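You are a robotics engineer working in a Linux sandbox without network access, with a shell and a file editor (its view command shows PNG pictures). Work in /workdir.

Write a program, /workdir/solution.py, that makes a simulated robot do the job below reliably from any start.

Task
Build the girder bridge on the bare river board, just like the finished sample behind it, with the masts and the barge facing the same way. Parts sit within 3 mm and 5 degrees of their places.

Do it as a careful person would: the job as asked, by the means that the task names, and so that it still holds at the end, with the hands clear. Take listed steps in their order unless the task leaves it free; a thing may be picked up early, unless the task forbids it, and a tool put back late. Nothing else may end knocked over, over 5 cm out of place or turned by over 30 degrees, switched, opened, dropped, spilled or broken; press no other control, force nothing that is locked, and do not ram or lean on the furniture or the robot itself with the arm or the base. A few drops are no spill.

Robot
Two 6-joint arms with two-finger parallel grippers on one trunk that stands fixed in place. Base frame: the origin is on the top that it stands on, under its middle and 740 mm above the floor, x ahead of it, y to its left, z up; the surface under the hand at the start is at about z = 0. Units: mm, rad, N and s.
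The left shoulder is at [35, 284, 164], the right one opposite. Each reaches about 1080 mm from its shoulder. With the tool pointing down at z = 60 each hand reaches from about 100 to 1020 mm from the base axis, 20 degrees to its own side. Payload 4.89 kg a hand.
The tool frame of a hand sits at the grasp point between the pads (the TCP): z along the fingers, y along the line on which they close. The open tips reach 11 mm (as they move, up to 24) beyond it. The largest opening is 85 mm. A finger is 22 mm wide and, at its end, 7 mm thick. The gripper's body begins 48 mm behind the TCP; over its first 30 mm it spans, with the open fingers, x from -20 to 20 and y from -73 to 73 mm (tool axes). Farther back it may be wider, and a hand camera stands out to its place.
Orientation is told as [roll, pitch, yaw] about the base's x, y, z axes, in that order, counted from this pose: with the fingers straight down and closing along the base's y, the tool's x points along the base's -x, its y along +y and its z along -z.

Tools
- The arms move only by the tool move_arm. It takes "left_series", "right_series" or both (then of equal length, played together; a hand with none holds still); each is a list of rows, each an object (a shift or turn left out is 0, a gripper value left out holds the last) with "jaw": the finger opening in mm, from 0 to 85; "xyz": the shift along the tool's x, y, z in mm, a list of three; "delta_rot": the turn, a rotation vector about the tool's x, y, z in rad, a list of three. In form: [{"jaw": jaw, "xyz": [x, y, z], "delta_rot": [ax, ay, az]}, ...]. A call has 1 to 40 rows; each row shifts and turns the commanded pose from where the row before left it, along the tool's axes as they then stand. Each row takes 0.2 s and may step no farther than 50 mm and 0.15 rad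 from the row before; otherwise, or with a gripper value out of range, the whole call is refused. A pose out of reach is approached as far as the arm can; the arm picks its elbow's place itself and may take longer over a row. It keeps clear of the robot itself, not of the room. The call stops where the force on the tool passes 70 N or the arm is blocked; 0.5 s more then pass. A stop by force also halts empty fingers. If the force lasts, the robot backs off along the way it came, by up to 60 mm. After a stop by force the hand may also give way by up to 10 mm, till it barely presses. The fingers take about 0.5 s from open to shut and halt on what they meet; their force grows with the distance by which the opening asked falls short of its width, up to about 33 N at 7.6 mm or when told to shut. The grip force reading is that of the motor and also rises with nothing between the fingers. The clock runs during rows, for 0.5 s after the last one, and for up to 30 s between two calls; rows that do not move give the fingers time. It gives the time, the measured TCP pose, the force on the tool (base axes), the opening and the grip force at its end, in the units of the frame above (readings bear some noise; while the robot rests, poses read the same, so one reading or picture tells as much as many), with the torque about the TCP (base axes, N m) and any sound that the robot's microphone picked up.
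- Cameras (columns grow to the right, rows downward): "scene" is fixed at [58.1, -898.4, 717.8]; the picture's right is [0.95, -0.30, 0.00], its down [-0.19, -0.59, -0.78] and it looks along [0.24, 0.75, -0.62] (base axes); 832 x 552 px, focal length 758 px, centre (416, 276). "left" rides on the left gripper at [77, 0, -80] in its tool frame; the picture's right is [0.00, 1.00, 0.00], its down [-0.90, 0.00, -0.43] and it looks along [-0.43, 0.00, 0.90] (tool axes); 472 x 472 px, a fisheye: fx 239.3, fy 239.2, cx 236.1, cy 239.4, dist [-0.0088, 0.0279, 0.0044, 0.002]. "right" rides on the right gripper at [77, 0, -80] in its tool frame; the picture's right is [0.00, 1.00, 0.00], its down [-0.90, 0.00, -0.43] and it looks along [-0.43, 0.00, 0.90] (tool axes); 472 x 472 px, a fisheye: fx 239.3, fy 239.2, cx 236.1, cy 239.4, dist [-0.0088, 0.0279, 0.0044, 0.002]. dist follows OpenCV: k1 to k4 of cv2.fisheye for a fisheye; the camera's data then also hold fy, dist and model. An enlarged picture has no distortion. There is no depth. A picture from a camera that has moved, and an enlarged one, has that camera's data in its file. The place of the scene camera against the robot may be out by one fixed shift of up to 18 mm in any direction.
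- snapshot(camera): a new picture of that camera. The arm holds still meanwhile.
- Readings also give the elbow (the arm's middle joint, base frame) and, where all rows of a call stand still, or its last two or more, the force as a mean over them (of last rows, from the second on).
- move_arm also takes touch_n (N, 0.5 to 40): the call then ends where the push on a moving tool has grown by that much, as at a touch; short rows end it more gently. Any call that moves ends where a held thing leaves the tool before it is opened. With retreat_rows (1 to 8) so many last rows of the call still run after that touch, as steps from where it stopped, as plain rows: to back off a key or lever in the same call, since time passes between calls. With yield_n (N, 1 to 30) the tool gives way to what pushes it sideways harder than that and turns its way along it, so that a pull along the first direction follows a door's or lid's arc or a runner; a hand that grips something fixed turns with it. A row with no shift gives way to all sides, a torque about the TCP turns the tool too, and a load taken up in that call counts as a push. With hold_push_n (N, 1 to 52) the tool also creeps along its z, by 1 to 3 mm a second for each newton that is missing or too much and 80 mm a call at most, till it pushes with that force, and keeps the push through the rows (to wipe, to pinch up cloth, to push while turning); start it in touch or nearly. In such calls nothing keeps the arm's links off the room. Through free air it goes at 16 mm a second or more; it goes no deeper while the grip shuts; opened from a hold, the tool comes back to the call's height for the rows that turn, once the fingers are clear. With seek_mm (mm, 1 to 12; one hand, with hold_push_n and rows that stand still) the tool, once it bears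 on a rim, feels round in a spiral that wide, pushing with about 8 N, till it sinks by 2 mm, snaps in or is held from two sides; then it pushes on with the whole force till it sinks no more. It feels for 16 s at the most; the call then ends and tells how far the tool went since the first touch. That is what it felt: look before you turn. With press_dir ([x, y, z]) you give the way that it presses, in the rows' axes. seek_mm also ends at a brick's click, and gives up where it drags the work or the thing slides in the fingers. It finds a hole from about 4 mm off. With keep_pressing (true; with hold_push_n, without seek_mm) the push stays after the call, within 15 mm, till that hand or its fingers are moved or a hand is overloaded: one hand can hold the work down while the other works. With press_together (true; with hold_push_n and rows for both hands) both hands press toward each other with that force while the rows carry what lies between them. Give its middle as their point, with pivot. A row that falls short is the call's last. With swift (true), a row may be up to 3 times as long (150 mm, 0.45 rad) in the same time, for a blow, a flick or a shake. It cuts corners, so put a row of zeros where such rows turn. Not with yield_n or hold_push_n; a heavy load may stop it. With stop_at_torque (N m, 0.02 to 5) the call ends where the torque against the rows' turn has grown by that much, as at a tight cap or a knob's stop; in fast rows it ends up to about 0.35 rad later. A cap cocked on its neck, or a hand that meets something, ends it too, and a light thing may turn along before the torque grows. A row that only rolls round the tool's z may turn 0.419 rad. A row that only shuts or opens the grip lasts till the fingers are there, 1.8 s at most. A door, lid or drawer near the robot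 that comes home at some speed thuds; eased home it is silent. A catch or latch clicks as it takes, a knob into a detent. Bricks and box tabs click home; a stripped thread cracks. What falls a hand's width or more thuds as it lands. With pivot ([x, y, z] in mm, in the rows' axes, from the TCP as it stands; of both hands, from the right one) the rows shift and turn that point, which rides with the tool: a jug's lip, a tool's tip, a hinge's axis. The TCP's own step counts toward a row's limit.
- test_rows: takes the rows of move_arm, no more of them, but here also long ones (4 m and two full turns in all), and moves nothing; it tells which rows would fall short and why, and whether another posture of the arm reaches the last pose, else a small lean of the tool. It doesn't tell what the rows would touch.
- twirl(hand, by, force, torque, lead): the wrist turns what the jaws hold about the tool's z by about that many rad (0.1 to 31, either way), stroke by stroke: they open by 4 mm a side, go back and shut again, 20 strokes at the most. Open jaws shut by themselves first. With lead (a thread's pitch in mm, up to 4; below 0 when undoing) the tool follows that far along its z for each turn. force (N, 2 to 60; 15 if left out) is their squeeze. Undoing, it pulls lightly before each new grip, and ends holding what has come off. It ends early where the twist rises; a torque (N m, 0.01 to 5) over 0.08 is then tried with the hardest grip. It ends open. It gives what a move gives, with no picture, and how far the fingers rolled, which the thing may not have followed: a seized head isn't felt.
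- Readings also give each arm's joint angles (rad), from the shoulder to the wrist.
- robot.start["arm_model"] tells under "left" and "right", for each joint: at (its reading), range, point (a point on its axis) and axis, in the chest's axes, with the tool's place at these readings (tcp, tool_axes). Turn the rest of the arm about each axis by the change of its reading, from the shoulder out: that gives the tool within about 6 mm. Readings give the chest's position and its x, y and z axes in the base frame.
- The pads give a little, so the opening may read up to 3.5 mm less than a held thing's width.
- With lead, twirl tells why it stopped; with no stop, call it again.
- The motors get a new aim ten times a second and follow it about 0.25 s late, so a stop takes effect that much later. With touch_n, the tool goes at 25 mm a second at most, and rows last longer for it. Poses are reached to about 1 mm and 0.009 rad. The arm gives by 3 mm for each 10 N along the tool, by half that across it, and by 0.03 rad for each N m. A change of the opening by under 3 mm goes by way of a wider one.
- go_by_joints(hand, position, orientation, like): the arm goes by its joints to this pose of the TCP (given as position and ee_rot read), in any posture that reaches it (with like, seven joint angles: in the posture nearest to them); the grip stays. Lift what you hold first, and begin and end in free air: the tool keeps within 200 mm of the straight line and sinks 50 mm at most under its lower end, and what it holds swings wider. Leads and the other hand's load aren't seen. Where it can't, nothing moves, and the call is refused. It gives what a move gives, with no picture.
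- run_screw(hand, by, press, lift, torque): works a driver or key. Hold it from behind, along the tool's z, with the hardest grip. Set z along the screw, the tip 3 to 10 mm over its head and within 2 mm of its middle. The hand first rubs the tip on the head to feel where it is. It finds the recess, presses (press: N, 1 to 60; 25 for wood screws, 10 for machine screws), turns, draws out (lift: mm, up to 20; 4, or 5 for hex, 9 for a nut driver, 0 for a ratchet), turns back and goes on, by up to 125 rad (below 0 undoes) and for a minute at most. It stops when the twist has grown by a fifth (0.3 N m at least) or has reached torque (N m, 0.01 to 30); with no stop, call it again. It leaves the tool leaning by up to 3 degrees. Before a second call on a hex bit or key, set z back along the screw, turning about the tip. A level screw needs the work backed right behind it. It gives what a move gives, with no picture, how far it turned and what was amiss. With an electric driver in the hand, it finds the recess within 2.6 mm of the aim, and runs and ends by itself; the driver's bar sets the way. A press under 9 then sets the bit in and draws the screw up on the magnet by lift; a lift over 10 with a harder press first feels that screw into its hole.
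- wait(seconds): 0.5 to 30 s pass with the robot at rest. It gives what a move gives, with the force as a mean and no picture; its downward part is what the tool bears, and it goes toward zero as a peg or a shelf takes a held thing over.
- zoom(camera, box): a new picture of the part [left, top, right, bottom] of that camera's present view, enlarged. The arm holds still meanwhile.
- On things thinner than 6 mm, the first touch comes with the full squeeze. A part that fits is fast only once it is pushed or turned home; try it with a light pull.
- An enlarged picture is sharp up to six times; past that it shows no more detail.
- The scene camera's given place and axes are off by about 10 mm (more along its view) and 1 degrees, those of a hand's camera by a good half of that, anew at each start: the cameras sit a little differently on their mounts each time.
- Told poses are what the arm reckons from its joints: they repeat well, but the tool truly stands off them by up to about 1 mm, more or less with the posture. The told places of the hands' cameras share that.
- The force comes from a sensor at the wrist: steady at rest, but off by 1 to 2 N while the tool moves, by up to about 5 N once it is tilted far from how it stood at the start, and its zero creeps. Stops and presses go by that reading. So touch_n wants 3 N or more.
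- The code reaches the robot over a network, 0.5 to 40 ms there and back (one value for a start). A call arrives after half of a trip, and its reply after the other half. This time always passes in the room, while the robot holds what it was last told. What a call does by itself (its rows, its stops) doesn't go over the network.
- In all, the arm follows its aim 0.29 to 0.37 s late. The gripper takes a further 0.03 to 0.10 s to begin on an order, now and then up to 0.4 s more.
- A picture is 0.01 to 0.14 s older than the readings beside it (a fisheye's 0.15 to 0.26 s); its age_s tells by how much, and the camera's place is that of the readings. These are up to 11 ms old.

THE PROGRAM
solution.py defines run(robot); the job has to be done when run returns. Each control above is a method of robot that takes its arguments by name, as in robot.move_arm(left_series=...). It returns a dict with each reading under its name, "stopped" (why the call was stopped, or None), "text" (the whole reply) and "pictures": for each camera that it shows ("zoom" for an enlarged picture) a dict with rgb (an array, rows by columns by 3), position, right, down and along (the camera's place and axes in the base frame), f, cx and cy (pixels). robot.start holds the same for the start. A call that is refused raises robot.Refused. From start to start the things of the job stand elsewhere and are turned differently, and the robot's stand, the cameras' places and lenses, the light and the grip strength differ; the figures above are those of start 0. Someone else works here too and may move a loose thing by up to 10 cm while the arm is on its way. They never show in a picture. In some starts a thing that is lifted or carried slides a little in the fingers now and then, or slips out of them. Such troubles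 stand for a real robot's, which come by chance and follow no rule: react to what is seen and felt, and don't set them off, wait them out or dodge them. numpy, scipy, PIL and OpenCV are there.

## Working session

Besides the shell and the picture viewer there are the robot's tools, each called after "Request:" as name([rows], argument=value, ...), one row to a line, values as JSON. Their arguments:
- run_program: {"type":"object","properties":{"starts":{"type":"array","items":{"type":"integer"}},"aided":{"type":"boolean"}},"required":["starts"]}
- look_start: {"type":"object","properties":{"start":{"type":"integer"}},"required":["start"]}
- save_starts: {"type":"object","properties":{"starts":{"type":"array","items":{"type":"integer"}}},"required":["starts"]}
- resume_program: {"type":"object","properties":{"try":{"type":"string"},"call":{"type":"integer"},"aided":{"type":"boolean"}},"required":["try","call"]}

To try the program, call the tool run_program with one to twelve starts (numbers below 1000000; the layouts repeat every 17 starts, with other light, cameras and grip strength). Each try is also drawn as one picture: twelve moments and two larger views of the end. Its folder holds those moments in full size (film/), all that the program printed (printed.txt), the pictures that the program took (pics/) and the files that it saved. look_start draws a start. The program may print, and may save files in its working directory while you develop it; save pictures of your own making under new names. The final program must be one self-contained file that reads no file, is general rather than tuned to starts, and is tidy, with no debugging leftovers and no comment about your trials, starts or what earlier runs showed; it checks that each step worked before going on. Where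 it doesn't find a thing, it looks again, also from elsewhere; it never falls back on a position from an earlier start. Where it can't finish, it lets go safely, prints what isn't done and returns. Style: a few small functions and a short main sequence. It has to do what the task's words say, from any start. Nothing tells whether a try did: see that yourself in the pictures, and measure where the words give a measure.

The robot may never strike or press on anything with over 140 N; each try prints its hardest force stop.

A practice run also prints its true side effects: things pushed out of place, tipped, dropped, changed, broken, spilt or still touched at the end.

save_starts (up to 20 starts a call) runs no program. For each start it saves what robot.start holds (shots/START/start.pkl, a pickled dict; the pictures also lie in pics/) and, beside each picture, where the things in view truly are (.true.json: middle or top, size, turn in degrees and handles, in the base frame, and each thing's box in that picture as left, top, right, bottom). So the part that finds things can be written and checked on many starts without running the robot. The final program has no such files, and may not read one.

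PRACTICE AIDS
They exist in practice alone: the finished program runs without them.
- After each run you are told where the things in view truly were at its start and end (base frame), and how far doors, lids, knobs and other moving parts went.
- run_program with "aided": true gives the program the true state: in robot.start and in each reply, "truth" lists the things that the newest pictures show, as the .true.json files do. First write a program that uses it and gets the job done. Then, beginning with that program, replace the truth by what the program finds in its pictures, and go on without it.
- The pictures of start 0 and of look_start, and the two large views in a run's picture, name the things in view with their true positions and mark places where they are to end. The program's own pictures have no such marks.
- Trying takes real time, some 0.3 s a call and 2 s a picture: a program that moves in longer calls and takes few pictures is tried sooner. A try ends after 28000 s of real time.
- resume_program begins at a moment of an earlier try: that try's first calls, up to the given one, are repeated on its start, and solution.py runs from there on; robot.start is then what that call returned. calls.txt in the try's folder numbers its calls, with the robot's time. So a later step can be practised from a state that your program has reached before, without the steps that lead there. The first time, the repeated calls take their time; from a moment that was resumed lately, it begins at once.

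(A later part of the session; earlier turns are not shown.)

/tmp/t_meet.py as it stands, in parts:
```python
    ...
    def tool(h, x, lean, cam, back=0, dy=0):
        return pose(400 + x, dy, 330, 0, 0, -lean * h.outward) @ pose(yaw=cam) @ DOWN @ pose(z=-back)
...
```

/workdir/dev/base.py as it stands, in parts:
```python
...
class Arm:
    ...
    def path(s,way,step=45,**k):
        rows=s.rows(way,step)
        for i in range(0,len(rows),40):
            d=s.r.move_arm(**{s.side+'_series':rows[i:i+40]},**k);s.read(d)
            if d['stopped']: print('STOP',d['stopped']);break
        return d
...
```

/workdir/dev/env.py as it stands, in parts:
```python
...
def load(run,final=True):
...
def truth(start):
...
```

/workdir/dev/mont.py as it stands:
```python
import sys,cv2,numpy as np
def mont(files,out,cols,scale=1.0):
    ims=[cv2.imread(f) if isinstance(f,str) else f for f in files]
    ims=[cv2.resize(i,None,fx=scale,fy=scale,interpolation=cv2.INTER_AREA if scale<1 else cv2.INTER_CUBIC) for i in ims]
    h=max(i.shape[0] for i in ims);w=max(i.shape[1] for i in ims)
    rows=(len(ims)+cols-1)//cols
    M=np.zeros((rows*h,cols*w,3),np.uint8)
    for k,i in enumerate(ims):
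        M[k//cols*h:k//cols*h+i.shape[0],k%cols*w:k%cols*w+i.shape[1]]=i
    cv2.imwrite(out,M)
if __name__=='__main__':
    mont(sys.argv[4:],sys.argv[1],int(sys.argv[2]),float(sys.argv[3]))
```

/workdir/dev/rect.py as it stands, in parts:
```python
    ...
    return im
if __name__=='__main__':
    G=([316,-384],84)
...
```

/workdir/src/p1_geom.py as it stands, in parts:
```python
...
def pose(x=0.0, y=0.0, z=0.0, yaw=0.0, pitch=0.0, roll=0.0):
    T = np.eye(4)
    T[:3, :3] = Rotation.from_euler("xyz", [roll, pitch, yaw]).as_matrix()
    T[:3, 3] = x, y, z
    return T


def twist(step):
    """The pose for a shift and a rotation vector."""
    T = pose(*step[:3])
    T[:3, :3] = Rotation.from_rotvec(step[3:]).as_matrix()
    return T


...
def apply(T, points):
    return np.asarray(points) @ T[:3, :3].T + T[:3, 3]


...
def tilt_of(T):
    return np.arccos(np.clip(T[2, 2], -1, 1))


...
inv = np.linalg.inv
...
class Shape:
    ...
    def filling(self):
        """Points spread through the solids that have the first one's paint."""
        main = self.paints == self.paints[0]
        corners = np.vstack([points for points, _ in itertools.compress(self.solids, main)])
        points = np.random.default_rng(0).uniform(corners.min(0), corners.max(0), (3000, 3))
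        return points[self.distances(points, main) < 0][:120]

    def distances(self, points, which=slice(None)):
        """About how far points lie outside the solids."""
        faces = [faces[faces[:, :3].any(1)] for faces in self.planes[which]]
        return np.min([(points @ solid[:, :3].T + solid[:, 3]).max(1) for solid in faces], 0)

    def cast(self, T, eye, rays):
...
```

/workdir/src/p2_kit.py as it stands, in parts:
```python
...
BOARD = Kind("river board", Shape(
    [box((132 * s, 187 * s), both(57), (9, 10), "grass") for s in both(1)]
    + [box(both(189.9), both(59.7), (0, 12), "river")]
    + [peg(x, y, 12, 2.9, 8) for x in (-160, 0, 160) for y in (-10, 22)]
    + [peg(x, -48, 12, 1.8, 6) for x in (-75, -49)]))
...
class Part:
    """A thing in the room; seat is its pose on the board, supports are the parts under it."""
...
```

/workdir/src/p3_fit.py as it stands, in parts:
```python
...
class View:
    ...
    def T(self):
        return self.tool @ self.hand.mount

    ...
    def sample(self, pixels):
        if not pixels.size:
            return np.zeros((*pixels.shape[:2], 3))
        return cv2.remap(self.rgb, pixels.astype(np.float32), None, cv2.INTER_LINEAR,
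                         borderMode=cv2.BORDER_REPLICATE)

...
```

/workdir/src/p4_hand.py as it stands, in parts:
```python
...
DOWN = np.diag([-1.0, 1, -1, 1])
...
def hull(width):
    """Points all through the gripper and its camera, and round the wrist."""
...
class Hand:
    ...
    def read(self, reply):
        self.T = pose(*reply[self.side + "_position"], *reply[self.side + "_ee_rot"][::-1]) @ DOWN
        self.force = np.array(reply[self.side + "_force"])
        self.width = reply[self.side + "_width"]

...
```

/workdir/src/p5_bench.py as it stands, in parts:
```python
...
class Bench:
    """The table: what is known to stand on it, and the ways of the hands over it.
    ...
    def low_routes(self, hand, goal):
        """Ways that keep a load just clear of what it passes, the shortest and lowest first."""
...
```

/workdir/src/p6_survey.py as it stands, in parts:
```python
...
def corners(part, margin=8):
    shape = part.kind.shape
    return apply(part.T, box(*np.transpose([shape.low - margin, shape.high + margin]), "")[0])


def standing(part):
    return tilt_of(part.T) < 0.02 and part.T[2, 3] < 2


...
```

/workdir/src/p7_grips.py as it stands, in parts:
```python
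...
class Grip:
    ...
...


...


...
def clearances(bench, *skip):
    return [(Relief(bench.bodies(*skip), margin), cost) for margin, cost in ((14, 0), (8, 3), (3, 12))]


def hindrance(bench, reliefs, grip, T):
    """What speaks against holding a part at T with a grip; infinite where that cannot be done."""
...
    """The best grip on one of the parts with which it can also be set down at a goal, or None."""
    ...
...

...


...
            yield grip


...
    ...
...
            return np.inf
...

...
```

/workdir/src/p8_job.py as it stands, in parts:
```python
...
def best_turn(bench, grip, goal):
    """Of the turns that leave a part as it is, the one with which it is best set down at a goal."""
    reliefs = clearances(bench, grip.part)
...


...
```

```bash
def inspect(bench):
    """Look the bridge and its neighbours over."""
    views = []
    for along in both(95):
        views += bench.views_round(apply(bench.board.T, (along, 0, 50)), 130, ALL_ROUND[1:], 4)
    measure_bridge(bench, views, 130)
    check(bench, bench.built + bench.loose, views)


def missing(bench, kind):
    return (sum(place.kind is kind and place.T is None for place in bench.places)
            - sum(part.kind is kind for part in bench.loose))


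def take_stock(bench, turn):
    """Look over the whole table for the parts that are missing, large ones first."""
    views = []
    spots = bench.board.T[:3, 3] + np.outer(np.arange(-450, 451, 150), (0, 1, 0))
    for spot in spots[::-int(bench.active.outward)]:
        for ahead, pitch in ((-110, 0.6), (190, 0.05)):
            aim, hand = spot + (ahead, 0, 0), bench.nearest(spot)
            views += bench.views(hand, [hand.facing(aim, 500, turn, pitch)], around(aim, 200), 1)
    check(bench, bench.loose, views)
    for kind in KINDS:
        for _ in range(missing(bench, kind)):
            T = find(kind, views, bench.bodies(), bench.board.T[:3, 3] + (50, 0, 0), (350, 530))
            note("  stock", kind.name, T is not None and show(T))
            if T is not None:
                bench.admit(kind, T)


def seek(bench, part):
    """Look for a lost part where it was last, then farther afield; tells whether it was found."""
    for offset in [(0, 0, 0), *ring(0, 0, 0, 150, 4)]:
        aim = np.r_[apply(part.T, part.kind.shape.middle)[:2], 20] + offset
        views = bench.views_round(aim, 150, ALL_ROUND, 6)
        check(bench, bench.loose, views)
        T = locate(part.kind, views, bench.bodies(), aim, 170)
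        if T is not None:
            bench.admit(part.kind, T)
            return True
    return False


def gather(bench):
    """Make sure that it is known where every part is."""
    while bench.lost:
        part = bench.lost[0]
        found = missing(bench, part.kind) < 1 or seek(bench, part)
        bench.lost.remove(part)
        if not found:
            print(f"A {part.kind.name} is not found near where it was.")
    if any(missing(bench, kind) > 0 for kind in KINDS):
        take_stock(bench, 0.3 * (bench.setbacks % 3))


def survey(bench):
    """Find the board, calibrate the cameras and read the sample; after a setback, from elsewhere."""
    turn = 0.3 * (bench.setbacks % 3)
    bench.board.T = find_board(bench, turn)
    for hand in bench.hands[::-1]:
        tune_camera(bench, hand)
    read_sample(bench, turn)
E
rm src/p6_job.py
cat > src/p7_grips.py <<'E'


# ---------------------------------------------------------------- choosing a grip

@dataclass
class Grip:
    """A way for a hand to hold a part: tool is the TCP's pose in the part's frame."""
    hand: Hand
    part: Part
    tool: np.ndarray
    width: float
    cost: float = 0.0
    spare: float = 12.0

    @property
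    def opening(self):
        return round(self.width + self.spare)

    @functools.cached_property
    def hover(self):
        """The pose, back along the fingers, in which their tips are clear of the part."""
        nearest = apply(inv(self.tool), self.part.kind.shape.mids)[:, 2].min()
        return self.tool @ pose(z=nearest - tip_length(self.opening) - 12)

    @functools.cached_property
    def sweep(self):
        """Points all through the open gripper as it comes in."""
        return np.vstack([apply(T, hull(self.opening)) for T in (self.tool, (self.tool + self.hover) / 2, self.hover)])

    def fits(self):
        """Whether the open fingers pass the part itself."""
        points = apply(inv(self.tool), self.part.kind.shape.mids)
        return min(fingers(self.opening).distances(points + (0, 0, back)).min() for back in (0, 15, 30)) > 2


def grip_of(hand):
    return Grip(hand, hand.load, inv(hand.held), hand.width + 1)


def grips(hand, part):
    """The grips from above."""
    for rank, (x, z, yaw, width) in enumerate(part.kind.grips):
        for flip, lean in itertools.product((0, np.pi), (0, 0.3, -0.3, 0.55, -0.55)):
            tips = pose(x, 0, z + 11 * abs(np.sin(lean)), yaw + flip, lean) @ DOWN
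            for spare, cost in ((12, 0), (6, 10)):
                yield Grip(hand, part, tips @ pose(z=-tip_length(width)), width, rank + 15 * abs(lean) + cost, spare)


def pinches(hand, part):
    """The grips on a part that lies anyhow, with the fingers pointing more or less down."""
    for rank, (point, axis, width) in enumerate(part.kind.pinches):
        across = (pose(yaw=np.pi / 2), pose(), pose(roll=np.pi / 2))[axis]
        for flip, turn in itertools.product((0, np.pi), np.radians(np.arange(0, 360, 10))):
            middle = pose(*point) @ across @ pose(pitch=turn) @ pose(yaw=flip)
            lean = tilt_of(part.T @ middle @ DOWN)
            if lean < 1.05:
                for aside, depth in itertools.product((0, 5, -5, 8, -8), (8, 5, 3)):
                    cost = rank / 2 + 4 * lean + abs(aside) / 4 + (8 - depth) / 2
                    yield Grip(hand, part, middle @ pose(aside, 0, depth - tip_length(width)), width, cost)


def clearances(bench, *skip):
    return [(Relief(bench.bodies(*skip), margin), cost) for margin, cost in ((14, 0), (8, 3), (3, 12))]


def hindrance(bench, reliefs, grip, T):
    """What speaks against holding a part at T with a grip; infinite where that cannot be done."""
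    if not all(grip.hand.reaches(tool) for tool in (T @ grip.tool, pose(z=110) @ T @ grip.hover)):
        return np.inf
    cloud = apply(T, grip.sweep)
    if cloud[:, 0].max() > bench.back:
        return np.inf
    return next((cost for relief, cost in reliefs if relief.rise(cloud) < 0.3), np.inf)


def cheapest(bench, options, extra_cost):
    """The grip with the least cost in all, or None; after setbacks, chance has a say."""
    def own_cost(grip):
        return grip.cost + 2 * (grip.hand is not bench.active) + min(bench.setbacks, 6) * bench.chance.random()

    best, least = None, np.inf
    for cost, grip in sorted(((own_cost(grip), grip) for grip in options), key=lambda rated: rated[0]):
        if cost < least:
            cost += extra_cost(replace(grip))
            if cost < least:
                best, least = grip, cost
    return best


def direct_grip(bench, parts, goal):
    """The best grip on one of the parts with which it can also be set down at a goal, or None."""
    reliefs = {part: clearances(bench, part) for part in parts}

    def extra_cost(grip):
        part = grip.part
        return (hindrance(bench, reliefs[part], grip, part.T) + gap(goal, part.T)[0] / 500
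                + min(hindrance(bench, reliefs[part], grip, goal @ pose(yaw=yaw)) for yaw in part.kind.yaws))

    return cheapest(bench, [grip for part in parts for hand in bench.hands for grip in grips(hand, part)], extra_cost)


def can_stand(grip):
    """Whether the part can be set upright on the table with this grip."""
    return tilt_of(grip.tool @ DOWN) < 1.05 and grip.sweep[:, 2].min() > 0.5


def takeovers(bench, held):
    """The other hand's grips from above that keep clear of the hand that holds a part."""
    for grip in sorted(grips(bench.other(held.hand), held.part), key=lambda grip: grip.cost):
        if grip.spare > 10 and all(fingers(a.opening).distances(apply(inv(a.tool), b.sweep)).min() > 3
                                   for a, b in ((held, grip), (grip, held))):
            yield grip


def any_grip(bench, part):
    """The best grip for moving a part out of the way and setting it upright, or None."""
    reliefs = clearances(bench, part)
    options, T = (grips, part.T) if standing(part) else (pinches, pose(z=-1.4) @ part.T)

    def extra_cost(grip):
        cost = hindrance(bench, reliefs, grip, T)
        if cost == np.inf or not grip.fits():
            return np.inf
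        if can_stand(grip):
            return cost + 4 * tilt_of(grip.tool @ DOWN)
        return cost + 8 + next((taken.cost for taken in takeovers(bench, grip)), np.inf)

    return cheapest(bench, [grip for hand in bench.hands for grip in options(hand, part)], extra_cost)
E
cat > src/p8_job.py <<'E'


# ---------------------------------------------------------------- picking up

def look_at(bench, hand, part, tool, count=2):
    """Views of a part from either side of a pose of the tool."""
    offsets = [(0, 60), (0, -60), (50, 0), (-50, 0), (0, 0)]
    views = bench.views(hand, [tool @ pose(*offset) for offset in offsets], corners(part, 25), count)
    return views or bench.views_round(apply(part.T, part.kind.shape.middle), 100, ALL_ROUND, count)


def clasp(grip):
    """From where the hand hovers, close it on the part."""
    hand, part = grip.hand, grip.part
    tool = part.T @ grip.tool
    hand.settle(part.T @ grip.hover)
    hand.go(tool, step=5, touch_n=8)
    hand.settle(tool)
    hand.set_jaw(0)
    note("  grip", dd(inv(tool) @ hand.T), hand.width, hand.force)
    if not -4 < hand.width - grip.width < 2.5:
        hand.set_jaw(grip.opening)
        hand.go(part.T @ grip.hover)
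        raise Trouble(f"the fingers missed the {part.kind.name}")
    uncentred = untwist(inv(hand.T) @ tool) * (1, 0, 1, 0, 1, 0)
    hand.load, hand.held = part, twist(uncentred) @ inv(grip.tool)


def draw_out(bench, hand):
    """Draw the load out from under whatever hangs over it."""
    relief = Relief(bench.bodies(), 1)
    load, gripper = apply(hand.T @ hand.held, hand.load.kind.shape.mids), apply(hand.T, hull(round(hand.width)))
    if relief.rise(load) > 10:
        for shift in np.vstack([ring(0, 0, 2, distance, 16) for distance in range(5, 100, 5)]):
            if relief.rise(load + shift) < 8 and relief.rise(gripper + shift) < 0:
                note("  draw out", shift)
                return hand.go(pose(*(shift + 4 * unit(shift) * (1, 1, 0))) @ hand.T, step=5, touch_n=15)


def pick(bench, grip):
    hand, part = grip.hand, grip.part
    note("pick", part.kind.name, hand.side, show(part.T), "cost", grip.cost, "lean", tilt_of(part.T @ grip.tool @ DOWN))
    views = look_at(bench, hand, part, part.T @ grip.tool)
    T, match = turned_right(part.kind, part.T, views, bench.bodies(part), level=standing(part))
    note("  found", show(T), match)
    if match > GOOD_MATCH:
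        turned, part.T = gap(T, part.T)[1] > 0.25, T
        if turned:
            raise Trouble(f"the {part.kind.name} faces another way than it seemed to")
        if not bench.travel(hand, part.T @ grip.hover, jaw=grip.opening):
            raise Trouble(f"the {hand.side} hand does not get to the {part.kind.name}")
        view = hand.look(corners(part))
        if remeasure(bench, part, [view], 2) and remeasure(bench, part, [*views, view], 1):
            clasp(grip)
            bench.loose.remove(part)
            return draw_out(bench, hand)
    bench.lose(part)
    raise Trouble(f"the {part.kind.name} is no longer there")


def measure_load(bench, hand, view):
    """Find how the load lies in the fingers, slid along them or in any way; tells whether it is seen."""
    view, shape = replace(view, blocking=view.blocking[:1]), hand.load.kind.shape
    plays = np.array([(0.03, 0.4, 4, 0.005, 0.03, 0.005), (8, 0.6, 8, 0.02, 0.2, 0.02)])
    results = [fit(shape, view.tool @ hand.held, [view], bench.bodies(), play, view.tool) for play in plays]
    note("  load", *[f"{dd(inv(view.tool) @ T @ inv(hand.held))} {match:.2f}" for T, match in results])
    T, match = results[int(results[1][1] > results[0][1] + 0.04)]
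    if match > GOOD_MATCH:
        hand.held = inv(view.tool) @ T
    return match > GOOD_MATCH


# ---------------------------------------------------------------- setting down

HOVER, LAST_STRETCH = 19, 11


def carry(bench, hand, goal):
    """Bring the load to just above a goal."""
    if not bench.travel(hand, pose(z=HOVER) @ goal @ inv(hand.held)):
        raise Trouble(f"the {hand.side} hand does not get there with the {hand.load.kind.name}")


def height_over(hand, goal):
    return (hand.T @ hand.held - goal)[2, 3]


def lower(hand, goal):
    """Let the load down gently on a goal, till it meets something."""
    hand.settle(pose(z=LAST_STRETCH) @ goal @ inv(hand.held))
    note("  settled", dd(inv(goal) @ hand.T @ hand.held), hand.force)
    stopped = hand.move(pose(z=-LAST_STRETCH - 7) @ hand.T, step=1, touch_n=8)
    note("  down", dd(inv(goal) @ hand.T @ hand.held), hand.force, bool(stopped))
    if not stopped or not hand.holding:
        raise Trouble(f"the {hand.load.kind.name} has left the fingers or meets nothing")


def release(hand):
    """Let go of the load and draw the fingers back from it."""
    grip = grip_of(hand)
    hand.set_jaw(min(grip.opening, WIDE_OPEN))
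    hand.load = None
    hand.go(hand.T @ hand.held @ grip.hover, step=15)


def free_spot(bench, grip):
    """A pose on the bare table for the load, from which it can go on to one of its places, or None."""
    hand, part = grip.hand, grip.part
    here, reliefs, roomy = hand.T @ hand.held, clearances(bench)[:1], Relief(bench.bodies(), 30)
    goal = next(bench.board.T @ place.seat for place in bench.places if place.kind is part.kind and place.T is None)

    def effort(T):
        distance, angle = gap(hand.T, T @ grip.tool)
        return distance + 40 * angle + gap(T, goal)[0] / 2

    poses = [pose(*spot, yaw) for spot in bench.spots(40) for yaw in np.arange(12) * np.pi / 6
             if np.linalg.norm((spot - here[:3, 3])[:2]) > 70]
    free = (T for T in sorted(poses, key=effort) if roomy.rise(apply(T, part.kind.shape.mids)) < 1
            and hindrance(bench, reliefs, grip, T) < np.inf)
    free = list(itertools.islice(free, 200))
    return next((T for T in free[::8] if direct_grip(bench, [Part(part.kind, T)], goal)), free[0] if free else None)


def meetings(bench, held, taken):
    """Poses of a part in the air at which two hands can both hold it, over the barest places first."""
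    relief, axes = Relief(bench.bodies(), 70), np.array([held.tool[:3, 2], taken.tool[:3, 2]])
    for spot in sorted(bench.spots(70), key=lambda spot: relief.rise(spot[None]) + abs(spot[1]) / 5):
        for yaw in (0, 0.5, -0.5):
            onward = pose(yaw=yaw)[:3, 1] * taken.hand.outward
            turn = Rotation.align_vectors([onward, (0, 0, -1)], [unit(axes[0] - axes[1]), unit(
                axes.sum(0) - 0.05 * taken.tool[:3, 0])], weights=(10, 1))[0]
            T = twist(np.r_[spot, turn.as_rotvec()]) @ pose(*-held.part.kind.shape.middle)
            cloud = apply(T, np.vstack([held.sweep, taken.sweep, held.part.kind.shape.mids]))
            T[2, 3] += max(relief.rise(cloud) + CLEARANCE, CRUISE - cloud[:, 2].min())
            if cloud[:, 0].max() < bench.back and all(
                    grip.hand.reaches(T @ grip.hover @ pose(z=on)) for grip in (held, taken) for on in (-50, 50)):
                yield T


def hand_over(bench, giver):
    """Pass the load to the other hand, which takes it with a grip from above; gives that hand."""
    held, taker, part = grip_of(giver), bench.other(giver), giver.load
    for taken in itertools.islice(takeovers(bench, held), 4):
        for T in itertools.islice(meetings(bench, held, taken), 3):
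            note("  meeting", show(T), taken.cost)
            if bench.travel(giver, T @ held.tool) and bench.steer(taker, T @ taken.hover @ pose(z=-40), taken.opening):
                measure_load(bench, giver, giver.look(corners(Part(part.kind, T))))
                part.T = giver.T @ giver.held
                view, others = taker.look(corners(part)), [(fingers(round(giver.width)), giver.T)]
                T, match = fit(part.kind.shape, part.T, [view], others, np.repeat([0.7, 0.01], 3))
                note("  offered", dd(inv(part.T) @ T), match)
                part.T = T if match > GOOD_MATCH else part.T
                clasp(taken)
                release(giver)
                return taker
    raise Trouble(f"the {part.kind.name} cannot be passed to the other hand")


def set_aside(bench, hand):
    """Stand the load on a free spot of the table."""
    if not can_stand(grip_of(hand)):
        hand = hand_over(bench, hand)
    part, goal = hand.load, free_spot(bench, grip_of(hand))
    if goal is None:
        raise Trouble(f"there is no room for the {part.kind.name}")
    note("  aside", show(goal))
    carry(bench, hand, goal)
    measure_load(bench, hand, hand.look(corners(Part(part.kind, goal), 15)))
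    lower(hand, goal)
    part.T = goal
    bench.loose.append(part)
    release(hand)
    if not remeasure(bench, part, look_at(bench, hand, part, hand.T), 3):
        bench.lose(part)
        raise Trouble(f"the {part.kind.name} does not stand where it was put")


def move_aside(bench, part):
    """Stand a part on a free spot; if it is hemmed in, one of its neighbours goes first."""
    neighbours = sorted(bench.loose, key=lambda other: gap(other.T, part.T)[0])[:4]
    grip = next(filter(None, (any_grip(bench, other) for other in neighbours)), None)
    if grip is None:
        raise Trouble(f"the fingers do not get at the {part.kind.name}")
    pick(bench, grip)
    set_aside(bench, grip.hand)


# ---------------------------------------------------------------- building

def measure_site(bench, place, views):
    """Measure the parts that carry a place; gives the pose that their pegs ask for."""
    measure_bridge(bench, views)
    for support in place.supports:
        remeasure(bench, support, views, 0.7)
    holes = np.array([(x, y, 0.0) for x, y in place.kind.holes])
    T = place.supports[0].T @ inv(place.supports[0].seat) @ place.seat
    misses = []
    for hole in apply(place.seat, holes):
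        under = min(place.supports, key=lambda support: np.linalg.norm(support.seat[:3, 3] - hole))
        misses.append(apply(inv(T) @ under.T @ inv(under.seat), hole))
    misses = misses - holes
    return T @ pose(*misses.mean(0), np.cross(holes, misses)[:, 2].sum() / ((holes ** 2).sum() + 1))


def best_turn(bench, grip, goal):
    """Of the turns that leave a part as it is, the one with which it is best set down at a goal."""
    reliefs = clearances(bench, grip.part)
    return min((pose(yaw=yaw) for yaw in grip.part.kind.yaws), key=lambda turn: hindrance(
        bench, reliefs, grip, goal @ turn) + gap(grip.part.T, goal @ turn)[1] / 2)


def check_way(bench, hand, start, end):
    """Make sure that the loose parts between two poses stand where they were."""
    count = int(gap(start, end)[0] / 280) + 1
    views = []
    for share in (np.arange(count) + 0.5) / count:
        aim = (start + share * (end - start))[:3, 3] * (1, 1, 0)
        vantages = [hand.facing(aim, 450, yaw_of(hand.T @ DOWN) * turned, 0.3) for turned in (1, 0)]
        views += bench.views(hand, vantages, around(aim, 190), 1)
    check(bench, bench.loose, views)
    if bench.lost:
        raise Trouble(f"a {bench.lost[0].kind.name} has been moved")


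def put(bench, hand, place, turn, views):
    """Bring the load over its pegs and down onto them."""
    goal = measure_site(bench, place, views)
    carry(bench, hand, goal @ turn)
    for _ in range(3):
        view = hand.look(corners(Part(place.kind, goal), 15))
        if not measure_load(bench, hand, view):
            raise Trouble(f"the {place.kind.name} is not as it should be in the hand")
        goal = measure_site(bench, place, [*views, view])
        lower(hand, goal @ turn)
        if height_over(hand, goal) > 2:
            hand.feel_in()
            note("  felt", dd(inv(goal @ turn) @ hand.T @ hand.held), hand.force)
        if height_over(hand, goal) < 2:
            place.T = goal
            return release(hand)
        hand.go(pose(z=HOVER - height_over(hand, goal)) @ hand.T, step=10)
    raise Trouble(f"the {place.kind.name} does not go onto its pegs")


def build(bench, place):
    """Fill a place, or else bring a part for it to where it can be taken."""
    goal, parts = bench.board.T @ place.seat, [part for part in bench.loose if part.kind is place.kind]
    if not parts:
        raise Trouble(f"no {place.kind.name} is found")
    grip = direct_grip(bench, [part for part in parts if standing(part)], goal)
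    if grip is None:
        return move_aside(bench, parts[bench.setbacks % len(parts)])
    hand, turn = grip.hand, best_turn(bench, grip, goal)
    views = look_at(bench, hand, Part(place.kind, goal), goal @ turn @ grip.tool)
    check_way(bench, hand, goal, grip.part.T)
    pick(bench, grip)
    put(bench, hand, place, turn, views)
    seen = remeasure(bench, place, look_at(bench, hand, place, hand.T, 1), 2)
    note("  placed", dd(inv(bench.board.T @ place.seat) @ place.T))
    if not seen or not bench.seated(place, place.T):
        bench.lose(place)
        raise Trouble(f"the {place.kind.name} does not sit in its place")
E
cat > src/p9_main.py <<'E'


# ---------------------------------------------------------------- the job

MOST_STEPS, MOST_SETBACKS = 60, 16


def lay_down(bench, hand):
    """Lower the load where it is till it meets something, and let go."""
    hand.move(pose(z=-apply(hand.T, hand.outline())[:, 2].min() - 5) @ hand.T, step=4, touch_n=6)
    bench.lost.append(Part(hand.load.kind, hand.T @ hand.held))
    release(hand)


def free_hands(bench):
    """Leave both hands empty, open and clear of everything."""
    for hand in bench.hands:
        hand.refresh()
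    if all(hand.holding for hand in bench.hands):
        release(bench.active)
    for hand in sorted(bench.hands, key=lambda hand: hand.holding):
        if hand.holding:
            with contextlib.suppress(Trouble):
                set_aside(bench, hand)
    for hand in bench.hands:
        if hand.holding:
            lay_down(bench, hand)
        elif hand.load:
            bench.lost.append(Part(hand.load.kind, hand.T @ hand.held))
            hand.load = None
        hand.go(pose(z=max(bench.above(hand, [hand.T]) - hand.T[2, 3], 0)) @ hand.T, step=20)
        hand.set_jaw(WIDE_OPEN)


def advance(bench):
    """Do the next thing that needs doing; tells whether the bridge stands complete."""
    gather(bench)
    checkpoint(bench)
    strays = [part for part in bench.loose if not standing(part)]
    open_places = [place for place in bench.places if place.T is None]
    if strays:
        move_aside(bench, strays[bench.setbacks % len(strays)])
    elif open_places:
        build(bench, open_places[0])
    else:
        inspect(bench)
    return not open_places and not bench.lost


def run(robot):
    bench = Bench(robot)
    surveyed, shaken = False, False
    surveyed = bool(_RESUME)
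    for _ in range(MOST_STEPS):
        try:
            if shaken:
                free_hands(bench)
            if not surveyed:
                survey(bench)
            elif shaken:
                inspect(bench)
            surveyed, shaken = True, False
            if advance(bench):
                break
        except (Trouble, robot.Refused) as trouble:
            print(f"Setback: {trouble}.")
            note("TROUBLE", trouble)
            bench.setbacks, shaken = bench.setbacks + 1, True
            if bench.setbacks > MOST_SETBACKS:
                break
    with contextlib.suppress(Trouble, robot.Refused):
        free_hands(bench)
        for hand in bench.hands:
            bench.park(hand)
    undone = [place.kind.name for place in bench.places if place.T is None]
    print(f"Not in place: {', '.join(undone)}." if undone else "The bridge is built.")
E
python - <<'E'
def sub(f,a,b):
    s=open(f).read(); assert s.count(a)==1,(f,a,s.count(a)); open(f,'w').write(s.replace(a,b))
sub('/workdir/src/p1_geom.py','import functools\n','import contextlib\nimport functools\n')
sub('/workdir/src/p2_kit.py','''((1.65, 0, 4.5), 0, 59.9)])
''','''((1.65, 0, 4.5), 0, 59.9)])
KINDS = DECK, ABUTMENT, GIRDER, BRACE, PIER, BARGE, MAST
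''')
f='/workdir/src/p4_hand.py'
sub(f,'''    def let_go(self):
        self.set_jaw(min(self.width + 12, WIDE_OPEN))
        self.load = None

''','')
sub(f,'''    def set_jaw(self, width):''','''    def feel_in(self):
        """Press the load down lightly and feel round for its pegs."""
        self.read(self.robot.move_arm(**{self.side + "_series": [{"xyz": [0, 0, 0]}] * 3}, hold_push_n=8,
                                      seek_mm=2.5, press_dir=(-self.T[2, :3]).tolist()))

    def refresh(self):
        self.read(self.robot.wait(seconds=0.5))

    def set_jaw(self, width):''')
f='/workdir/dev/hooks.py'
sub(f,"def __init__(self, robot): self._r, self.start = robot, robot.start","def __init__(self, robot): self._r, self.start, self.Refused = robot, robot.start, robot.Refused")
sub(f,"for line in text.split('\\n'):","if 'seek_mm' in kw: note('  >> seek', text[:500].replace('\\n', ' '))\n                for line in text.split('\\n'):")
sub(f,"mount=self.mount.copy(), who","mount=self.mount.copy(), known=[(k, T) for k, T in _known()], who")
sub(f,"_look = Hand.look\n","_B = [None]\ndef _known():\n    b = _B[0]\n    return [(p.kind.name, p.T) for p in [b.board, b.sample, *b.places, *b.loose] if p.T is not None]\n_look = Hand.look\n")
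sub(f,"    _init(self, robot)\n","    _init(self, robot); _B[0] = self\n")
sub('/workdir/dev/env.py',"KINDS={k.name:k for k in (PIER,BARGE,ABUTMENT,DECK,BRACE,MAST,GIRDER,BOARD)}","""BYNAME={k.name:k for k in (PIER,BARGE,ABUTMENT,DECK,BRACE,MAST,GIRDER,BOARD,SAMPLE)}
def show(T):
    return f"({T[0,3]:.1f},{T[1,3]:.1f},{T[2,3]:.1f},{np.degrees(yaw_of(T)):.1f}" + (f" up {T[2,:3].round(2)})" if T[2,2] < .999 else ")")
def dd(T): return untwist(T) * [1, 1, 1, 57.3, 57.3, 57.3]""")
sub('/workdir/dev/env.py',"(KINDS[n].shape,T)","(BYNAME[n].shape,T)")
sub('/workdir/dev/hooks.py','''f" tilt {np.degrees(np.arccos(T[2,2])):.0f})"''','''f" up {T[2,:3].round(2)})"''')
open('/workdir/dev/build.sh','w').write('''#!/bin/bash
# build.sh [extra files] : development build
cd /workdir
cat src/p*.py dev/hooks.py "$@" > solution.py
python -c "import ast;ast.parse(open('solution.py').read())" && wc -l solution.py
''')
E
rm dev/main.py; ls src; dev/build.sh; python -m pyflakes solution.py 2>&1 | head
```

```text
p1_geom.py
p2_kit.py
p3_fit.py
p3b_find.py
p3c_fallen.py
p4_hand.py
p5_bench.py
p6_survey.py
p7_grips.py
p8_job.py
p9_main.py
1699 solution.py
python3.13: No module named pyflakes
```

```bash
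cd /workdir; cat > /tmp/plan.py <<'E'
exec(open('/workdir/dev/env.py').read())
class R: pass
def mk(s):
    r=R();r.start=pickle.load(open(f'/workdir/shots/{s}/start.pkl','rb'))
    b=Bench(r);P=truth(s);b.board.T=[p for p in P if p.kind is BOARD][0].T;b.loose=[p for p in P if p.kind is not BOARD]
    b.sample.T=b.board.T@pose(0,335);b.back=corners(b.sample,0)[:,0].max()-5
    return b
if __name__=='__main__':
  for s in map(int,sys.argv[1:]):
    b=mk(s);out=[];t=time.time();tr=0
    for pl in b.places:
        goal=b.board.T@pl.seat
        g=direct_grip(b,[p for p in b.loose if p.kind is pl.kind],goal)
        if g is None:
            out.append(pl.kind.name[:3]+':NONE');b.loose.remove([p for p in b.loose if p.kind is pl.kind][0])
        else:
            rl=clearances(b,g.part);turn=best_turn(b,g,goal)
            b.active=h=g.hand;b.loose.remove(g.part);h.T=g.part.T@g.tool;h.load=g.part;h.held=inv(g.tool);h.width=g.width
            t1=time.time();rs=b.low_routes(h,pose(z=HOVER)@goal@turn@g.tool);tr+=time.time()-t1
            z=np.array([(T@h.held)[2,3] for T in rs[0]]) if rs else np.zeros(1)
            out.append(f"{pl.kind.name[:3]}:{g.hand.side[0]}{g.cost:.0f}/{hindrance(b,rl,g,g.part.T)}/{hindrance(b,rl,g,goal@turn)}".replace('0/0/0','')+f"[{len(z)},{(z<20).mean():.1f},{z.max():.0f}]");h.load=None
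        pl.T=goal
    print(s,' '.join(out),round(time.time()-t),round(tr),flush=True)
E
(OMP_NUM_THREADS=1 python /tmp/plan.py 0 1 2 3 4 5 6 7 8 > /tmp/o1 2>&1 & OMP_NUM_THREADS=1 python /tmp/plan.py 9 10 11 12 13 14 15 16 > /tmp/o2 2>&1; wait); cat /tmp/o1 /tmp/o2
```

```text
0 pie:l[19,0.4,35] abu:l[27,0.1,35] abu:l[24,0.2,35] bar:l3/0/0[37,0.2,64] dec:l[21,0.5,84] dec:l0/3/0[15,0.1,84] gir:l[18,0.5,88] gir:l[30,0.8,88] gir:l[41,0.5,140] gir:l[35,0.3,140] bra:r[37,0.6,150] bra:r0/3/0[23,0.4,150] mas:r[33,0.8,89] mas:r[24,0.7,89] 5 3
1 pie:l[12,0.2,35] abu:l[19,0.3,35] abu:l1/0/0[25,0.1,54] bar:l0/0/3[39,0.4,33] dec:l[29,0.6,89] dec:l1/3/0[15,0.0,86] gir:l[25,0.7,88] gir:l[21,0.6,88] gir:l[27,0.3,140] gir:r[31,0.6,140] bra:r[37,0.6,150] bra:r[29,0.5,150] mas:r[33,0.8,140] mas:r[32,0.8,140] 5 3
2 pie:l[16,0.3,35] abu:l[16,0.2,35] abu:l[39,0.6,35] bar:l0/0/3[40,0.7,33] dec:l[37,0.1,98] dec:l1/0/0[41,0.6,84] gir:l[27,0.4,88] gir:l[31,0.6,89] gir:l[24,0.1,140] gir:r[50,0.6,140] bra:r[24,0.5,150] bra:l[40,0.6,150] mas:l[29,0.7,140] mas:l[26,0.8,140] 5 3
3 pie:l1/0/0[13,0.2,35] abu:l[40,0.1,35] abu:r[46,0.2,35] bar:r0/12/3[28,0.1,71] dec:r[18,0.4,89] dec:r[15,0.1,84] gir:r[40,0.4,88] gir:r[38,0.5,150] gir:r[25,0.1,140] gir:l[36,0.6,140] bra:l[38,0.5,150] bra:r[48,0.6,150] mas:r[35,0.8,140] mas:r[31,0.6,140] 5 3
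4 pie:l[23,0.1,35] abu:l[21,0.0,35] abu:r1/0/3[37,0.0,57] bar:r0/0/3[31,0.4,33] dec:r[37,0.1,101] dec:r2/0/0[22,0.5,88] gir:r[39,0.4,88] gir:r[28,0.6,89] gir:r[27,0.4,140] gir:r[26,0.3,140] bra:r[39,0.7,150] bra:r[55,0.7,150] mas:r[32,0.8,140] mas:r[39,0.8,140] 5 3
5 pie:l[24,0.1,35] abu:l[47,0.0,71] abu:r[50,0.3,35] bar:r3/0/0[32,0.0,38] dec:r[13,0.1,84] dec:r1/12/0[13,0.0,89] gir:r[24,0.3,89] gir:r[31,0.1,89] gir:r[30,0.7,140] gir:r1/0/0[42,0.8,140] bra:r[39,0.6,150] bra:l[32,0.4,150] mas:l[41,0.8,140] mas:l[29,0.8,140] 5 3
6 pie:r[33,0.2,36] abu:r[34,0.3,35] abu:r[19,0.1,84] bar:r4/0/3[35,0.3,33] dec:r[23,0.4,84] dec:r1/0/0[13,0.2,84] gir:r[28,0.4,88] gir:r[25,0.6,88] gir:r[24,0.4,140] gir:r[38,0.6,140] bra:r[31,0.5,150] bra:r[34,0.5,150] mas:r[31,0.8,140] mas:r[22,0.6,140] 4 3
7 pie:l[30,0.2,101] abu:l[16,0.2,48] abu:l[31,0.6,74] bar:l3/0/0[32,0.2,70] dec:l[18,0.1,84] dec:l2/3/0[24,0.5,88] gir:l[25,0.6,88] gir:l[28,0.7,88] gir:r[36,0.5,140] gir:r[19,0.2,140] bra:r[33,0.6,150] bra:l[36,0.4,150] mas:l[39,0.8,89] mas:l[43,0.8,89] 5 3
8 pie:l0/3/0[21,0.3,39] abu:l1/0/0[48,0.0,71] abu:r[47,0.1,71] bar:r3/0/0[34,0.3,60] dec:r[19,0.4,89] dec:r[22,0.4,89] gir:r[37,0.4,88] gir:r[35,0.4,88] gir:r0/3/0[41,0.5,140] gir:r[45,0.5,140] bra:l[29,0.6,150] bra:l[36,0.6,150] mas:l[29,0.7,140] mas:l[26,0.5,140] 6 4
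9 pie:l[13,0.1,35] abu:l[19,0.2,35] abu:l[38,0.6,35] bar:l0/0/3[31,0.3,71] dec:l[30,0.6,84] dec:l[34,0.6,88] gir:l[26,0.7,88] gir:l[33,0.3,88] gir:l[42,0.3,140] gir:l[27,0.6,140] bra:l[30,0.6,150] bra:l[40,0.7,150] mas:l[27,0.7,140] mas:l[25,0.6,140] 5 3
10 pie:l[14,0.2,35] abu:l[18,0.1,35] abu:l[32,0.6,35] bar:l3/0/0[34,0.2,79] dec:l[43,0.2,114] dec:l0/12/0[26,0.4,101] gir:l[27,0.6,88] gir:l[29,0.5,88] gir:l[21,0.0,140] gir:r1/0/0[22,0.6,140] bra:r[38,0.7,150] bra:l[36,0.5,150] mas:l[25,0.7,140] mas:l[22,0.5,140] 5 3
11 pie:l0/3/0[26,0.1,45] abu:l[17,0.0,35] abu:l[25,0.2,101] bar:l0/0/3[32,0.2,33] dec:l[19,0.1,84] dec:l2/3/0[26,0.5,86] gir:l[33,0.5,89] gir:l[30,0.6,89] gir:l[25,0.4,140] gir:r[22,0.0,140] bra:r[31,0.4,150] bra:l[35,0.4,152] mas:l[42,0.8,89] mas:l[19,0.6,89] 5 3
12 pie:l[24,0.0,35] abu:l[21,0.0,35] abu:l[25,0.5,35] bar:l0/0/3[35,0.2,33] dec:l[24,0.3,84] dec:l0/12/0[26,0.6,88] gir:l[30,0.6,88] gir:l[26,0.2,88] gir:l[28,0.7,140] gir:l1/0/0[24,0.6,140] bra:l[29,0.6,150] bra:l[37,0.6,150] mas:l[28,0.8,140] mas:l[30,0.8,140] 5 3
13 pie:l[19,0.5,35] abu:l[40,0.2,35] abu:r[42,0.1,35] bar:r3/0/0[39,0.3,38] dec:r[22,0.3,84] dec:r0/12/0[26,0.5,88] gir:r[37,0.4,88] gir:r[40,0.6,88] gir:r[39,0.6,140] gir:l1/0/0[43,0.8,140] bra:l[50,0.5,150] bra:r[38,0.6,150] mas:r[24,0.7,140] mas:r[35,0.8,140] 5 3
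14 pie:l[17,0.2,35] abu:l[25,0.5,35] abu:l4/0/0[26,0.1,84] bar:l0/0/3[28,0.4,79] dec:l[24,0.3,89] dec:l[22,0.2,84] gir:l[25,0.4,88] gir:l[26,0.7,88] gir:l[25,0.7,140] gir:r[21,0.6,140] bra:r[42,0.7,150] bra:r[33,0.6,150] mas:r[28,0.8,140] mas:r[24,0.7,140] 4 3
15 pie:l[18,0.0,35] abu:l[18,0.4,35] abu:l4/0/0[32,0.1,84] bar:l3/0/0[34,0.3,79] dec:l[16,0.2,84] dec:l[27,0.5,98] gir:l[26,0.4,89] gir:l[28,0.5,89] gir:l[35,0.2,140] gir:l[34,0.4,140] bra:r[34,0.6,150] bra:r[26,0.4,150] mas:r[30,0.7,140] mas:r[24,0.6,140] 5 3
16 pie:l[19,0.3,35] abu:r[28,0.4,35] abu:r[38,0.7,35] bar:r0/0/3[24,0.1,33] dec:r[13,0.1,84] dec:r[29,0.3,89] gir:r[29,0.3,89] gir:r[42,0.4,140] gir:r[26,0.4,140] gir:l[38,0.8,140] bra:l[25,0.5,150] bra:l[37,0.5,150] mas:l[29,0.8,140] mas:l[19,0.3,140] 5 3
```

```bash
cd /workdir; cat > /tmp/resc.py <<'E'
import sys; sys.path.insert(0,'/tmp')
from plan import *
def rests(kind):
    pts=np.vstack([p for p,_ in kind.shape.solids]); hull=ConvexHull(pts); com=kind.shape.filling.mean(0); out=[]
    for s,e in zip(hull.simplices,hull.equations):
        p=com-(com@e[:3]+e[3])*e[:3]; w=np.linalg.lstsq(np.vstack([pts[s].T,np.ones(3)]),np.r_[p,1],rcond=None)[0]
        if w.min()>-1e-6 and not any(abs(e[:3]@o[0])>.999 and e[:3]@o[0]>0 for o in out):
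            R=Rotation.align_vectors([[0,0,-1]],[e[:3]])[0]; T=twist(np.r_[0,0,0,R.as_rotvec()]); T[2,3]=-apply(T,pts)[:,2].min(); T[:2,3]=-apply(T,com)[:2]
            out.append((e[:3],T))
    return out
if __name__=='__main__':
  for kind in KINDS:
    for n,rest in rests(kind):
        if n[2]<-.99: continue
        res=[];t=time.time()
        for yaw in (0.3,2.0,4.0):
            b=mk(0);b.loose=[];part=Part(kind,pose(430,-120,0,yaw)@rest);b.loose.append(part)
            g=any_grip(b,part)
            if g is None: res.append('NONE');continue
            h=g.hand;b.loose.remove(part);h.T=part.T@g.tool;h.load=part;h.held=inv(g.tool);h.width=g.width-1
            r=f"{h.side[0]} w{g.width:.0f} c{g.cost:.0f} lean{np.degrees(tilt_of(h.T@DOWN)):.0f}"
            held=grip_of(h)
            if can_stand(held):
                T=free_spot(b,held); r+=f" stand{np.degrees(tilt_of(g.tool@DOWN)):.0f} {T is not None}"
            else:
                tk=next(takeovers(b,held),None); m=tk and next(meetings(b,held,tk),None)
                r+=f" pass c{tk.cost:.0f} a{np.degrees(np.arccos(tk.tool[:3,2]@g.tool[:3,2])):.0f} {None if m is None else m[:3,3].round()}" if tk else ' nopass'
            res.append(r)
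        print(kind.name,n.round(1),' | '.join(res),f'{time.time()-t:.0f}s',flush=True)
E
timeout 560 python /tmp/resc.py
```

```text
deck [-0.  1.  0.] l w10 c2 lean0 pass c2 a90 [407. -25. 128.] | l w10 c2 lean0 pass c2 a90 [407. -25. 128.] | l w10 c2 lean0 pass c2 a90 [407. -25. 128.] 277s
```

```bash
cd /workdir; python - <<'E'
def sub(f,a,b):
    s=open(f).read(); assert s.count(a)==1,(f,a,s.count(a)); open(f,'w').write(s.replace(a,b))
f='src/p7_grips.py'
s=open(f).read()
i=s.index('def any_grip')
s=s[:i]+'''def any_grip(bench, part):
    """The best grip for setting a part upright elsewhere, with one hand or else with two, or None."""
    reliefs = clearances(bench, part)
    kinds, T = (grips, part.T) if standing(part) else (pinches, pose(z=-1.4) @ part.T)
    options = [grip for hand in bench.hands for grip in kinds(hand, part)]

    def picking(grip):
        cost = hindrance(bench, reliefs, grip, T)
        return cost if cost < np.inf and grip.fits() else np.inf

    def alone(grip):
        return picking(grip) + 4 * tilt_of(grip.tool @ DOWN) if can_stand(grip) else np.inf

    def passed_on(grip):
        cost = picking(grip)
        return cost + next((taken.cost / 2 for taken in takeovers(bench, grip)), np.inf) if cost < np.inf else cost

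    return cheapest(bench, options, alone) or cheapest(bench, options, passed_on)
'''
open(f,'w').write(s)
sub(f,'''    best, least = None, np.inf
    for cost, grip in sorted(((own_cost(grip), grip) for grip in options), key=lambda rated: rated[0]):
        if cost < least:
            cost += extra_cost(replace(grip))
            if cost < least:
                best, least = grip, cost
    return best
''','''    found = {}
    for cost, grip in sorted(((own_cost(grip), grip) for grip in options), key=lambda rated: rated[0]):
        if len(found) > 40 or cost > min(found, default=np.inf):
            break
        found[cost + extra_cost(replace(grip))] = grip
    found.pop(np.inf, None)
    return found[min(found)] if found else None
''')
sub('src/p1_geom.py','''        faces = [faces[faces[:, :3].any(1)] for faces in self.planes[which]]
        return np.min([(points @ solid[:, :3].T + solid[:, 3]).max(1) for solid in faces], 0)
''','''        solids = [faces[faces[:, :3].any(1)] for faces in self.planes[which]]
        return np.min([(faces[:, :3] @ points.T + faces[:, 3:]).max(0) for faces in solids], 0)
''')
sub('src/p1_geom.py','''    T = np.eye(4)
    T[:3, :3] = Rotation.from_euler("xyz", [roll, pitch, yaw]).as_matrix()
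    T[:3, 3] = x, y, z
    return T
''','''    T = np.eye(4)
    if yaw or pitch or roll:
        T[:3, :3] = Rotation.from_euler("xyz", [roll, pitch, yaw]).as_matrix()
    T[:3, 3] = x, y, z
    return T
''')
E
OMP_NUM_THREADS=1 OPENBLAS_NUM_THREADS=1 timeout 500 python /tmp/resc.py
```

```text
deck [-0.  1.  0.] l w10 c2 lean0 pass c2 a90 [407. -25. 128.] | l w10 c2 lean0 pass c2 a90 [407. -25. 128.] | l w10 c2 lean0 pass c2 a90 [407. -25. 128.] 1s
deck [ 0. -1.  0.] l w10 c3 lean0 pass c2 a90 [410. -24. 128.] | l w10 c2 lean0 pass c2 a90 [410. -24. 128.] | l w10 c2 lean0 pass c2 a90 [410. -24. 128.] 2s
deck [-1. -0. -0.] l w58 c8 lean60 stand30 True | l w58 c7 lean30 stand60 True | l w58 c6 lean30 stand60 True 3s
deck [1. 0. 0.] l w58 c7 lean30 stand60 True | l w58 c6 lean30 stand60 True | l w58 c6 lean30 stand60 True 3s
deck [-0.   0.9  0.4] l w10 c4 lean25 pass c2 a90 [407. -25. 128.] | l w10 c4 lean25 pass c2 a90 [407. -25. 128.] | l w10 c4 lean25 pass c2 a90 [407. -25. 128.] 2s
deck [-0. -0.  1.] l w58 c1 lean0 pass c0 a180 [406. -23. 233.] | l w58 c1 lean0 pass c0 a180 None | l w58 c0 lean0 pass c1 a180 None 2s
abutment [-0.1 -0.1  1. ] l w48 c1 lean5 pass c0 a170 [409.   1. 196.] | l w48 c1 lean5 pass c0 a170 [409.   1. 196.] | l w48 c1 lean5 pass c0 a170 [409.   1. 196.] 1s
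abutment [-0.5  0.1  0.9] l w56 c0 lean7 pass c1 a150 [425.  66. 174.] | l w56 c0 lean7 pass c1 a150 [425.  66. 174.] | l w56 c0 lean7 pass c1 a150 [425.  66. 174.] 1s
abutment [ 0. -1. -0.] l w48 c3 lean30 stand60 True | l w48 c0 lean0 pass c0 a90 [409.  -8. 121.] | l w48 c3 lean40 stand50 True 3s
abutment [-1. -0. -0.] l w56 c4 lean60 stand30 True | l w56 c2 lean30 stand60 True | l w56 c2 lean30 stand60 True 2s
abutment [-0.  1. -0.] l w48 c5 lean60 stand30 True | l w48 c3 lean30 stand60 True | r w48 c3 lean30 stand60 True 2s
abutment [1. 0. 0.] l w56 c0 lean0 pass c1 a90 [409.  -8. 118.] | l w56 c2 lean30 stand60 True | l w56 c2 lean30 stand60 True 2s
abutment [ 0.  -0.2  1. ] l w48 c1 lean0 pass c0 a170 [409.   1. 196.] | l w48 c1 lean0 pass c0 a170 [409.   1. 196.] | l w48 c1 lean0 pass c0 a170 [409.   1. 167.] 1s
abutment [-0.3 -0.   0.9] l w56 c0 lean2 pass c1 a160 [411.  71. 186.] | l w56 c0 lean2 pass c1 a160 [411.  71. 186.] | l w56 c0 lean2 pass c1 a160 [411.  71. 186.] 1s
abutment [-0.8  0.   0.6] l w56 c0 lean3 pass c1 a130 [397.  -5. 150.] | l w56 c0 lean3 pass c1 a130 [397.  -5. 150.] | l w56 c0 lean3 pass c1 a130 [397.  -5. 150.] 1s
abutment [-0.4  0.   0.9] l w56 c0 lean5 pass c1 a160 [411.  71. 186.] | l w56 c0 lean5 pass c1 a160 [411.  71. 186.] | l w56 c0 lean5 pass c1 a160 [411.  71. 186.] 1s
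girder [ 0.  -1.   0.2] l w62 c4 lean12 pass c1 a90 [409.  -2. 114.] | l w62 c4 lean12 pass c1 a90 [409.  -2. 114.] | l w62 c4 lean12 pass c1 a90 [409.  -2. 114.] 3s
girder [-0.9  0.   0.4] l w7 c5 lean53 stand60 True | r w7 c5 lean53 stand60 True | l w7 c2 lean3 pass c1 a110 [404.  -2. 160.] 2s
girder [0.9 0.  0.4] l w7 c2 lean3 pass c2 a110 [416.  -2. 160.] | l w7 c5 lean53 stand60 True | l w7 c5 lean53 stand60 True 2s
girder [0. 1. 0.] l w62 c2 lean1 pass c1 a90 [401. -12. 112.] | l w62 c2 lean1 pass c1 a90 [401. -12. 112.] | l w62 c2 lean1 pass c1 a90 [401. -12. 112.] 2s
girder [-0. -0.  1.] NONE | NONE | NONE 7s
brace [-1.  0.  0.] l w58 c7 lean50 stand40 True | l w58 c6 lean30 stand60 True | l w58 c6 lean30 stand60 True 3s
brace [ 0.  1. -0.] l w9 c2 lean10 pass c2 a90 [409. -27. 131.] | l w9 c2 lean10 pass c2 a90 [409. -27. 131.] | l w9 c2 lean10 pass c2 a90 [409. -27. 131.] 2s
brace [ 1. -0. -0.] l w58 c0 lean0 pass c0 a90 [410. -27. 131.] | l w58 c6 lean30 stand60 True | l w58 c6 lean30 stand60 True 3s
brace [-0. -1. -0.] l w9 c2 lean10 pass c2 a90 [410. -27. 131.] | l w9 c2 lean10 pass c2 a90 [410. -27. 131.] | l w9 c2 lean10 pass c2 a90 [410. -27. 131.] 2s
brace [0. 0. 1.] l w58 c2 lean0 pass c1 a180 None | l w58 c2 lean0 pass c1 a180 None | l w58 c2 lean0 pass c1 a180 None 2s
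pier [-0.3 -0.2  0.9] l w57 c1 lean11 pass c1 a160 [411.  66. 186.] | l w57 c1 lean11 pass c1 a160 [411.  66. 186.] | l w57 c1 lean11 pass c1 a160 [411.  66. 186.] 1s
pier [-1. -0. -0.] l w57 c4 lean60 stand30 True | l w57 c3 lean40 stand50 True | l w57 c2 lean30 stand60 True 2s
pier [ 0.  1. -0.] l w29 c5 lean60 stand30 True | l w29 c3 lean30 stand60 True | r w29 c3 lean30 stand60 True 2s
pier [ 1. -0. -0.] l w57 c0 lean0 pass c1 a90 [409. -12. 111.] | l w57 c2 lean30 stand60 True | l w57 c2 lean30 stand60 True 2s
pier [ 0. -1.  0.] l w29 c3 lean30 stand60 True | l w29 c0 lean0 pass c0 a90 [409. -12. 120.] | l w29 c3 lean40 stand50 True 2s
pier [0.  0.3 1. ] l w29 c1 lean3 pass c0 a160 [411.  -4. 157.] | l w29 c1 lean3 pass c0 a160 [411.  -4. 157.] | l w29 c1 lean3 pass c0 a160 [411.  -4. 186.] 1s
pier [ 0.  -0.3  1. ] l w29 c1 lean3 pass c0 a160 [409.  -4. 186.] | l w29 c1 lean3 pass c0 a160 [409.  -4. 186.] | l w29 c1 lean3 pass c0 a160 [409.  -4. 157.] 1s
barge [ 0.2 -0.   1. ] l w18 c1 lean4 pass c2 a170 [410. -20. 158.] | l w18 c1 lean4 pass c2 a170 [410. -20. 158.] | l w18 c1 lean4 pass c2 a170 [410. -20. 158.] 1s
barge [-1.  0.  0.] l w18 c10 lean60 stand30 True | l w18 c8 lean30 stand60 True | l w18 c8 lean30 stand60 True 3s
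barge [-0.9  0.   0.3] l w18 c9 lean49 stand60 True | r w18 c9 lean49 stand60 True | l w12 c2 lean19 pass c0 a90 [410. -24. 120.] 2s
barge [-0. -1. -0.] l w19 c0 lean0 pass c3 a90 [408. -23. 115.] | l w19 c0 lean0 pass c3 a90 [408. -23. 115.] | l w19 c0 lean0 pass c3 a90 [408. -23. 115.] 2s
barge [-0.  1.  0.] l w19 c0 lean0 pass c3 a90 [412. -23. 115.] | l w19 c0 lean0 pass c3 a90 [412. -23. 115.] | l w19 c0 lean0 pass c3 a90 [412. -23. 115.] 2s
mast [-1.  -0.   0.1] l w5 c8 lean55 stand40 True | l w5 c7 lean35 stand60 True | l w5 c7 lean35 stand60 True 3s
mast [ 0.  -1.  -0.2] l w5 c2 lean27 stand50 True | l w5 c2 lean27 stand50 True | l w5 c3 lean37 stand40 True 2s
mast [-0.  -0.3  1. ] l w18 c2 lean2 pass c0 a160 [410.  14. 187.] | l w18 c2 lean2 pass c0 a160 [410.  14. 187.] | l w18 c2 lean2 pass c0 a160 [410.  14. 176.] 1s
mast [0. 0. 1.] l w18 c2 lean0 pass c0 a180 None | l w18 c2 lean0 pass c0 a180 None | l w18 c2 lean0 pass c0 a180 None 2s
mast [1.  0.  0.1] l w5 c2 lean5 pass c0 a100 [418.   3. 107.] | l w5 c7 lean45 stand50 True | l w5 c7 lean45 stand50 True 3s
mast [0.  1.  0.1] l w5 c7 lean34 stand60 True | l w5 c7 lean34 stand60 True | l w5 c3 lean4 pass c0 a90 [410.  -6. 105.] 3s
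```

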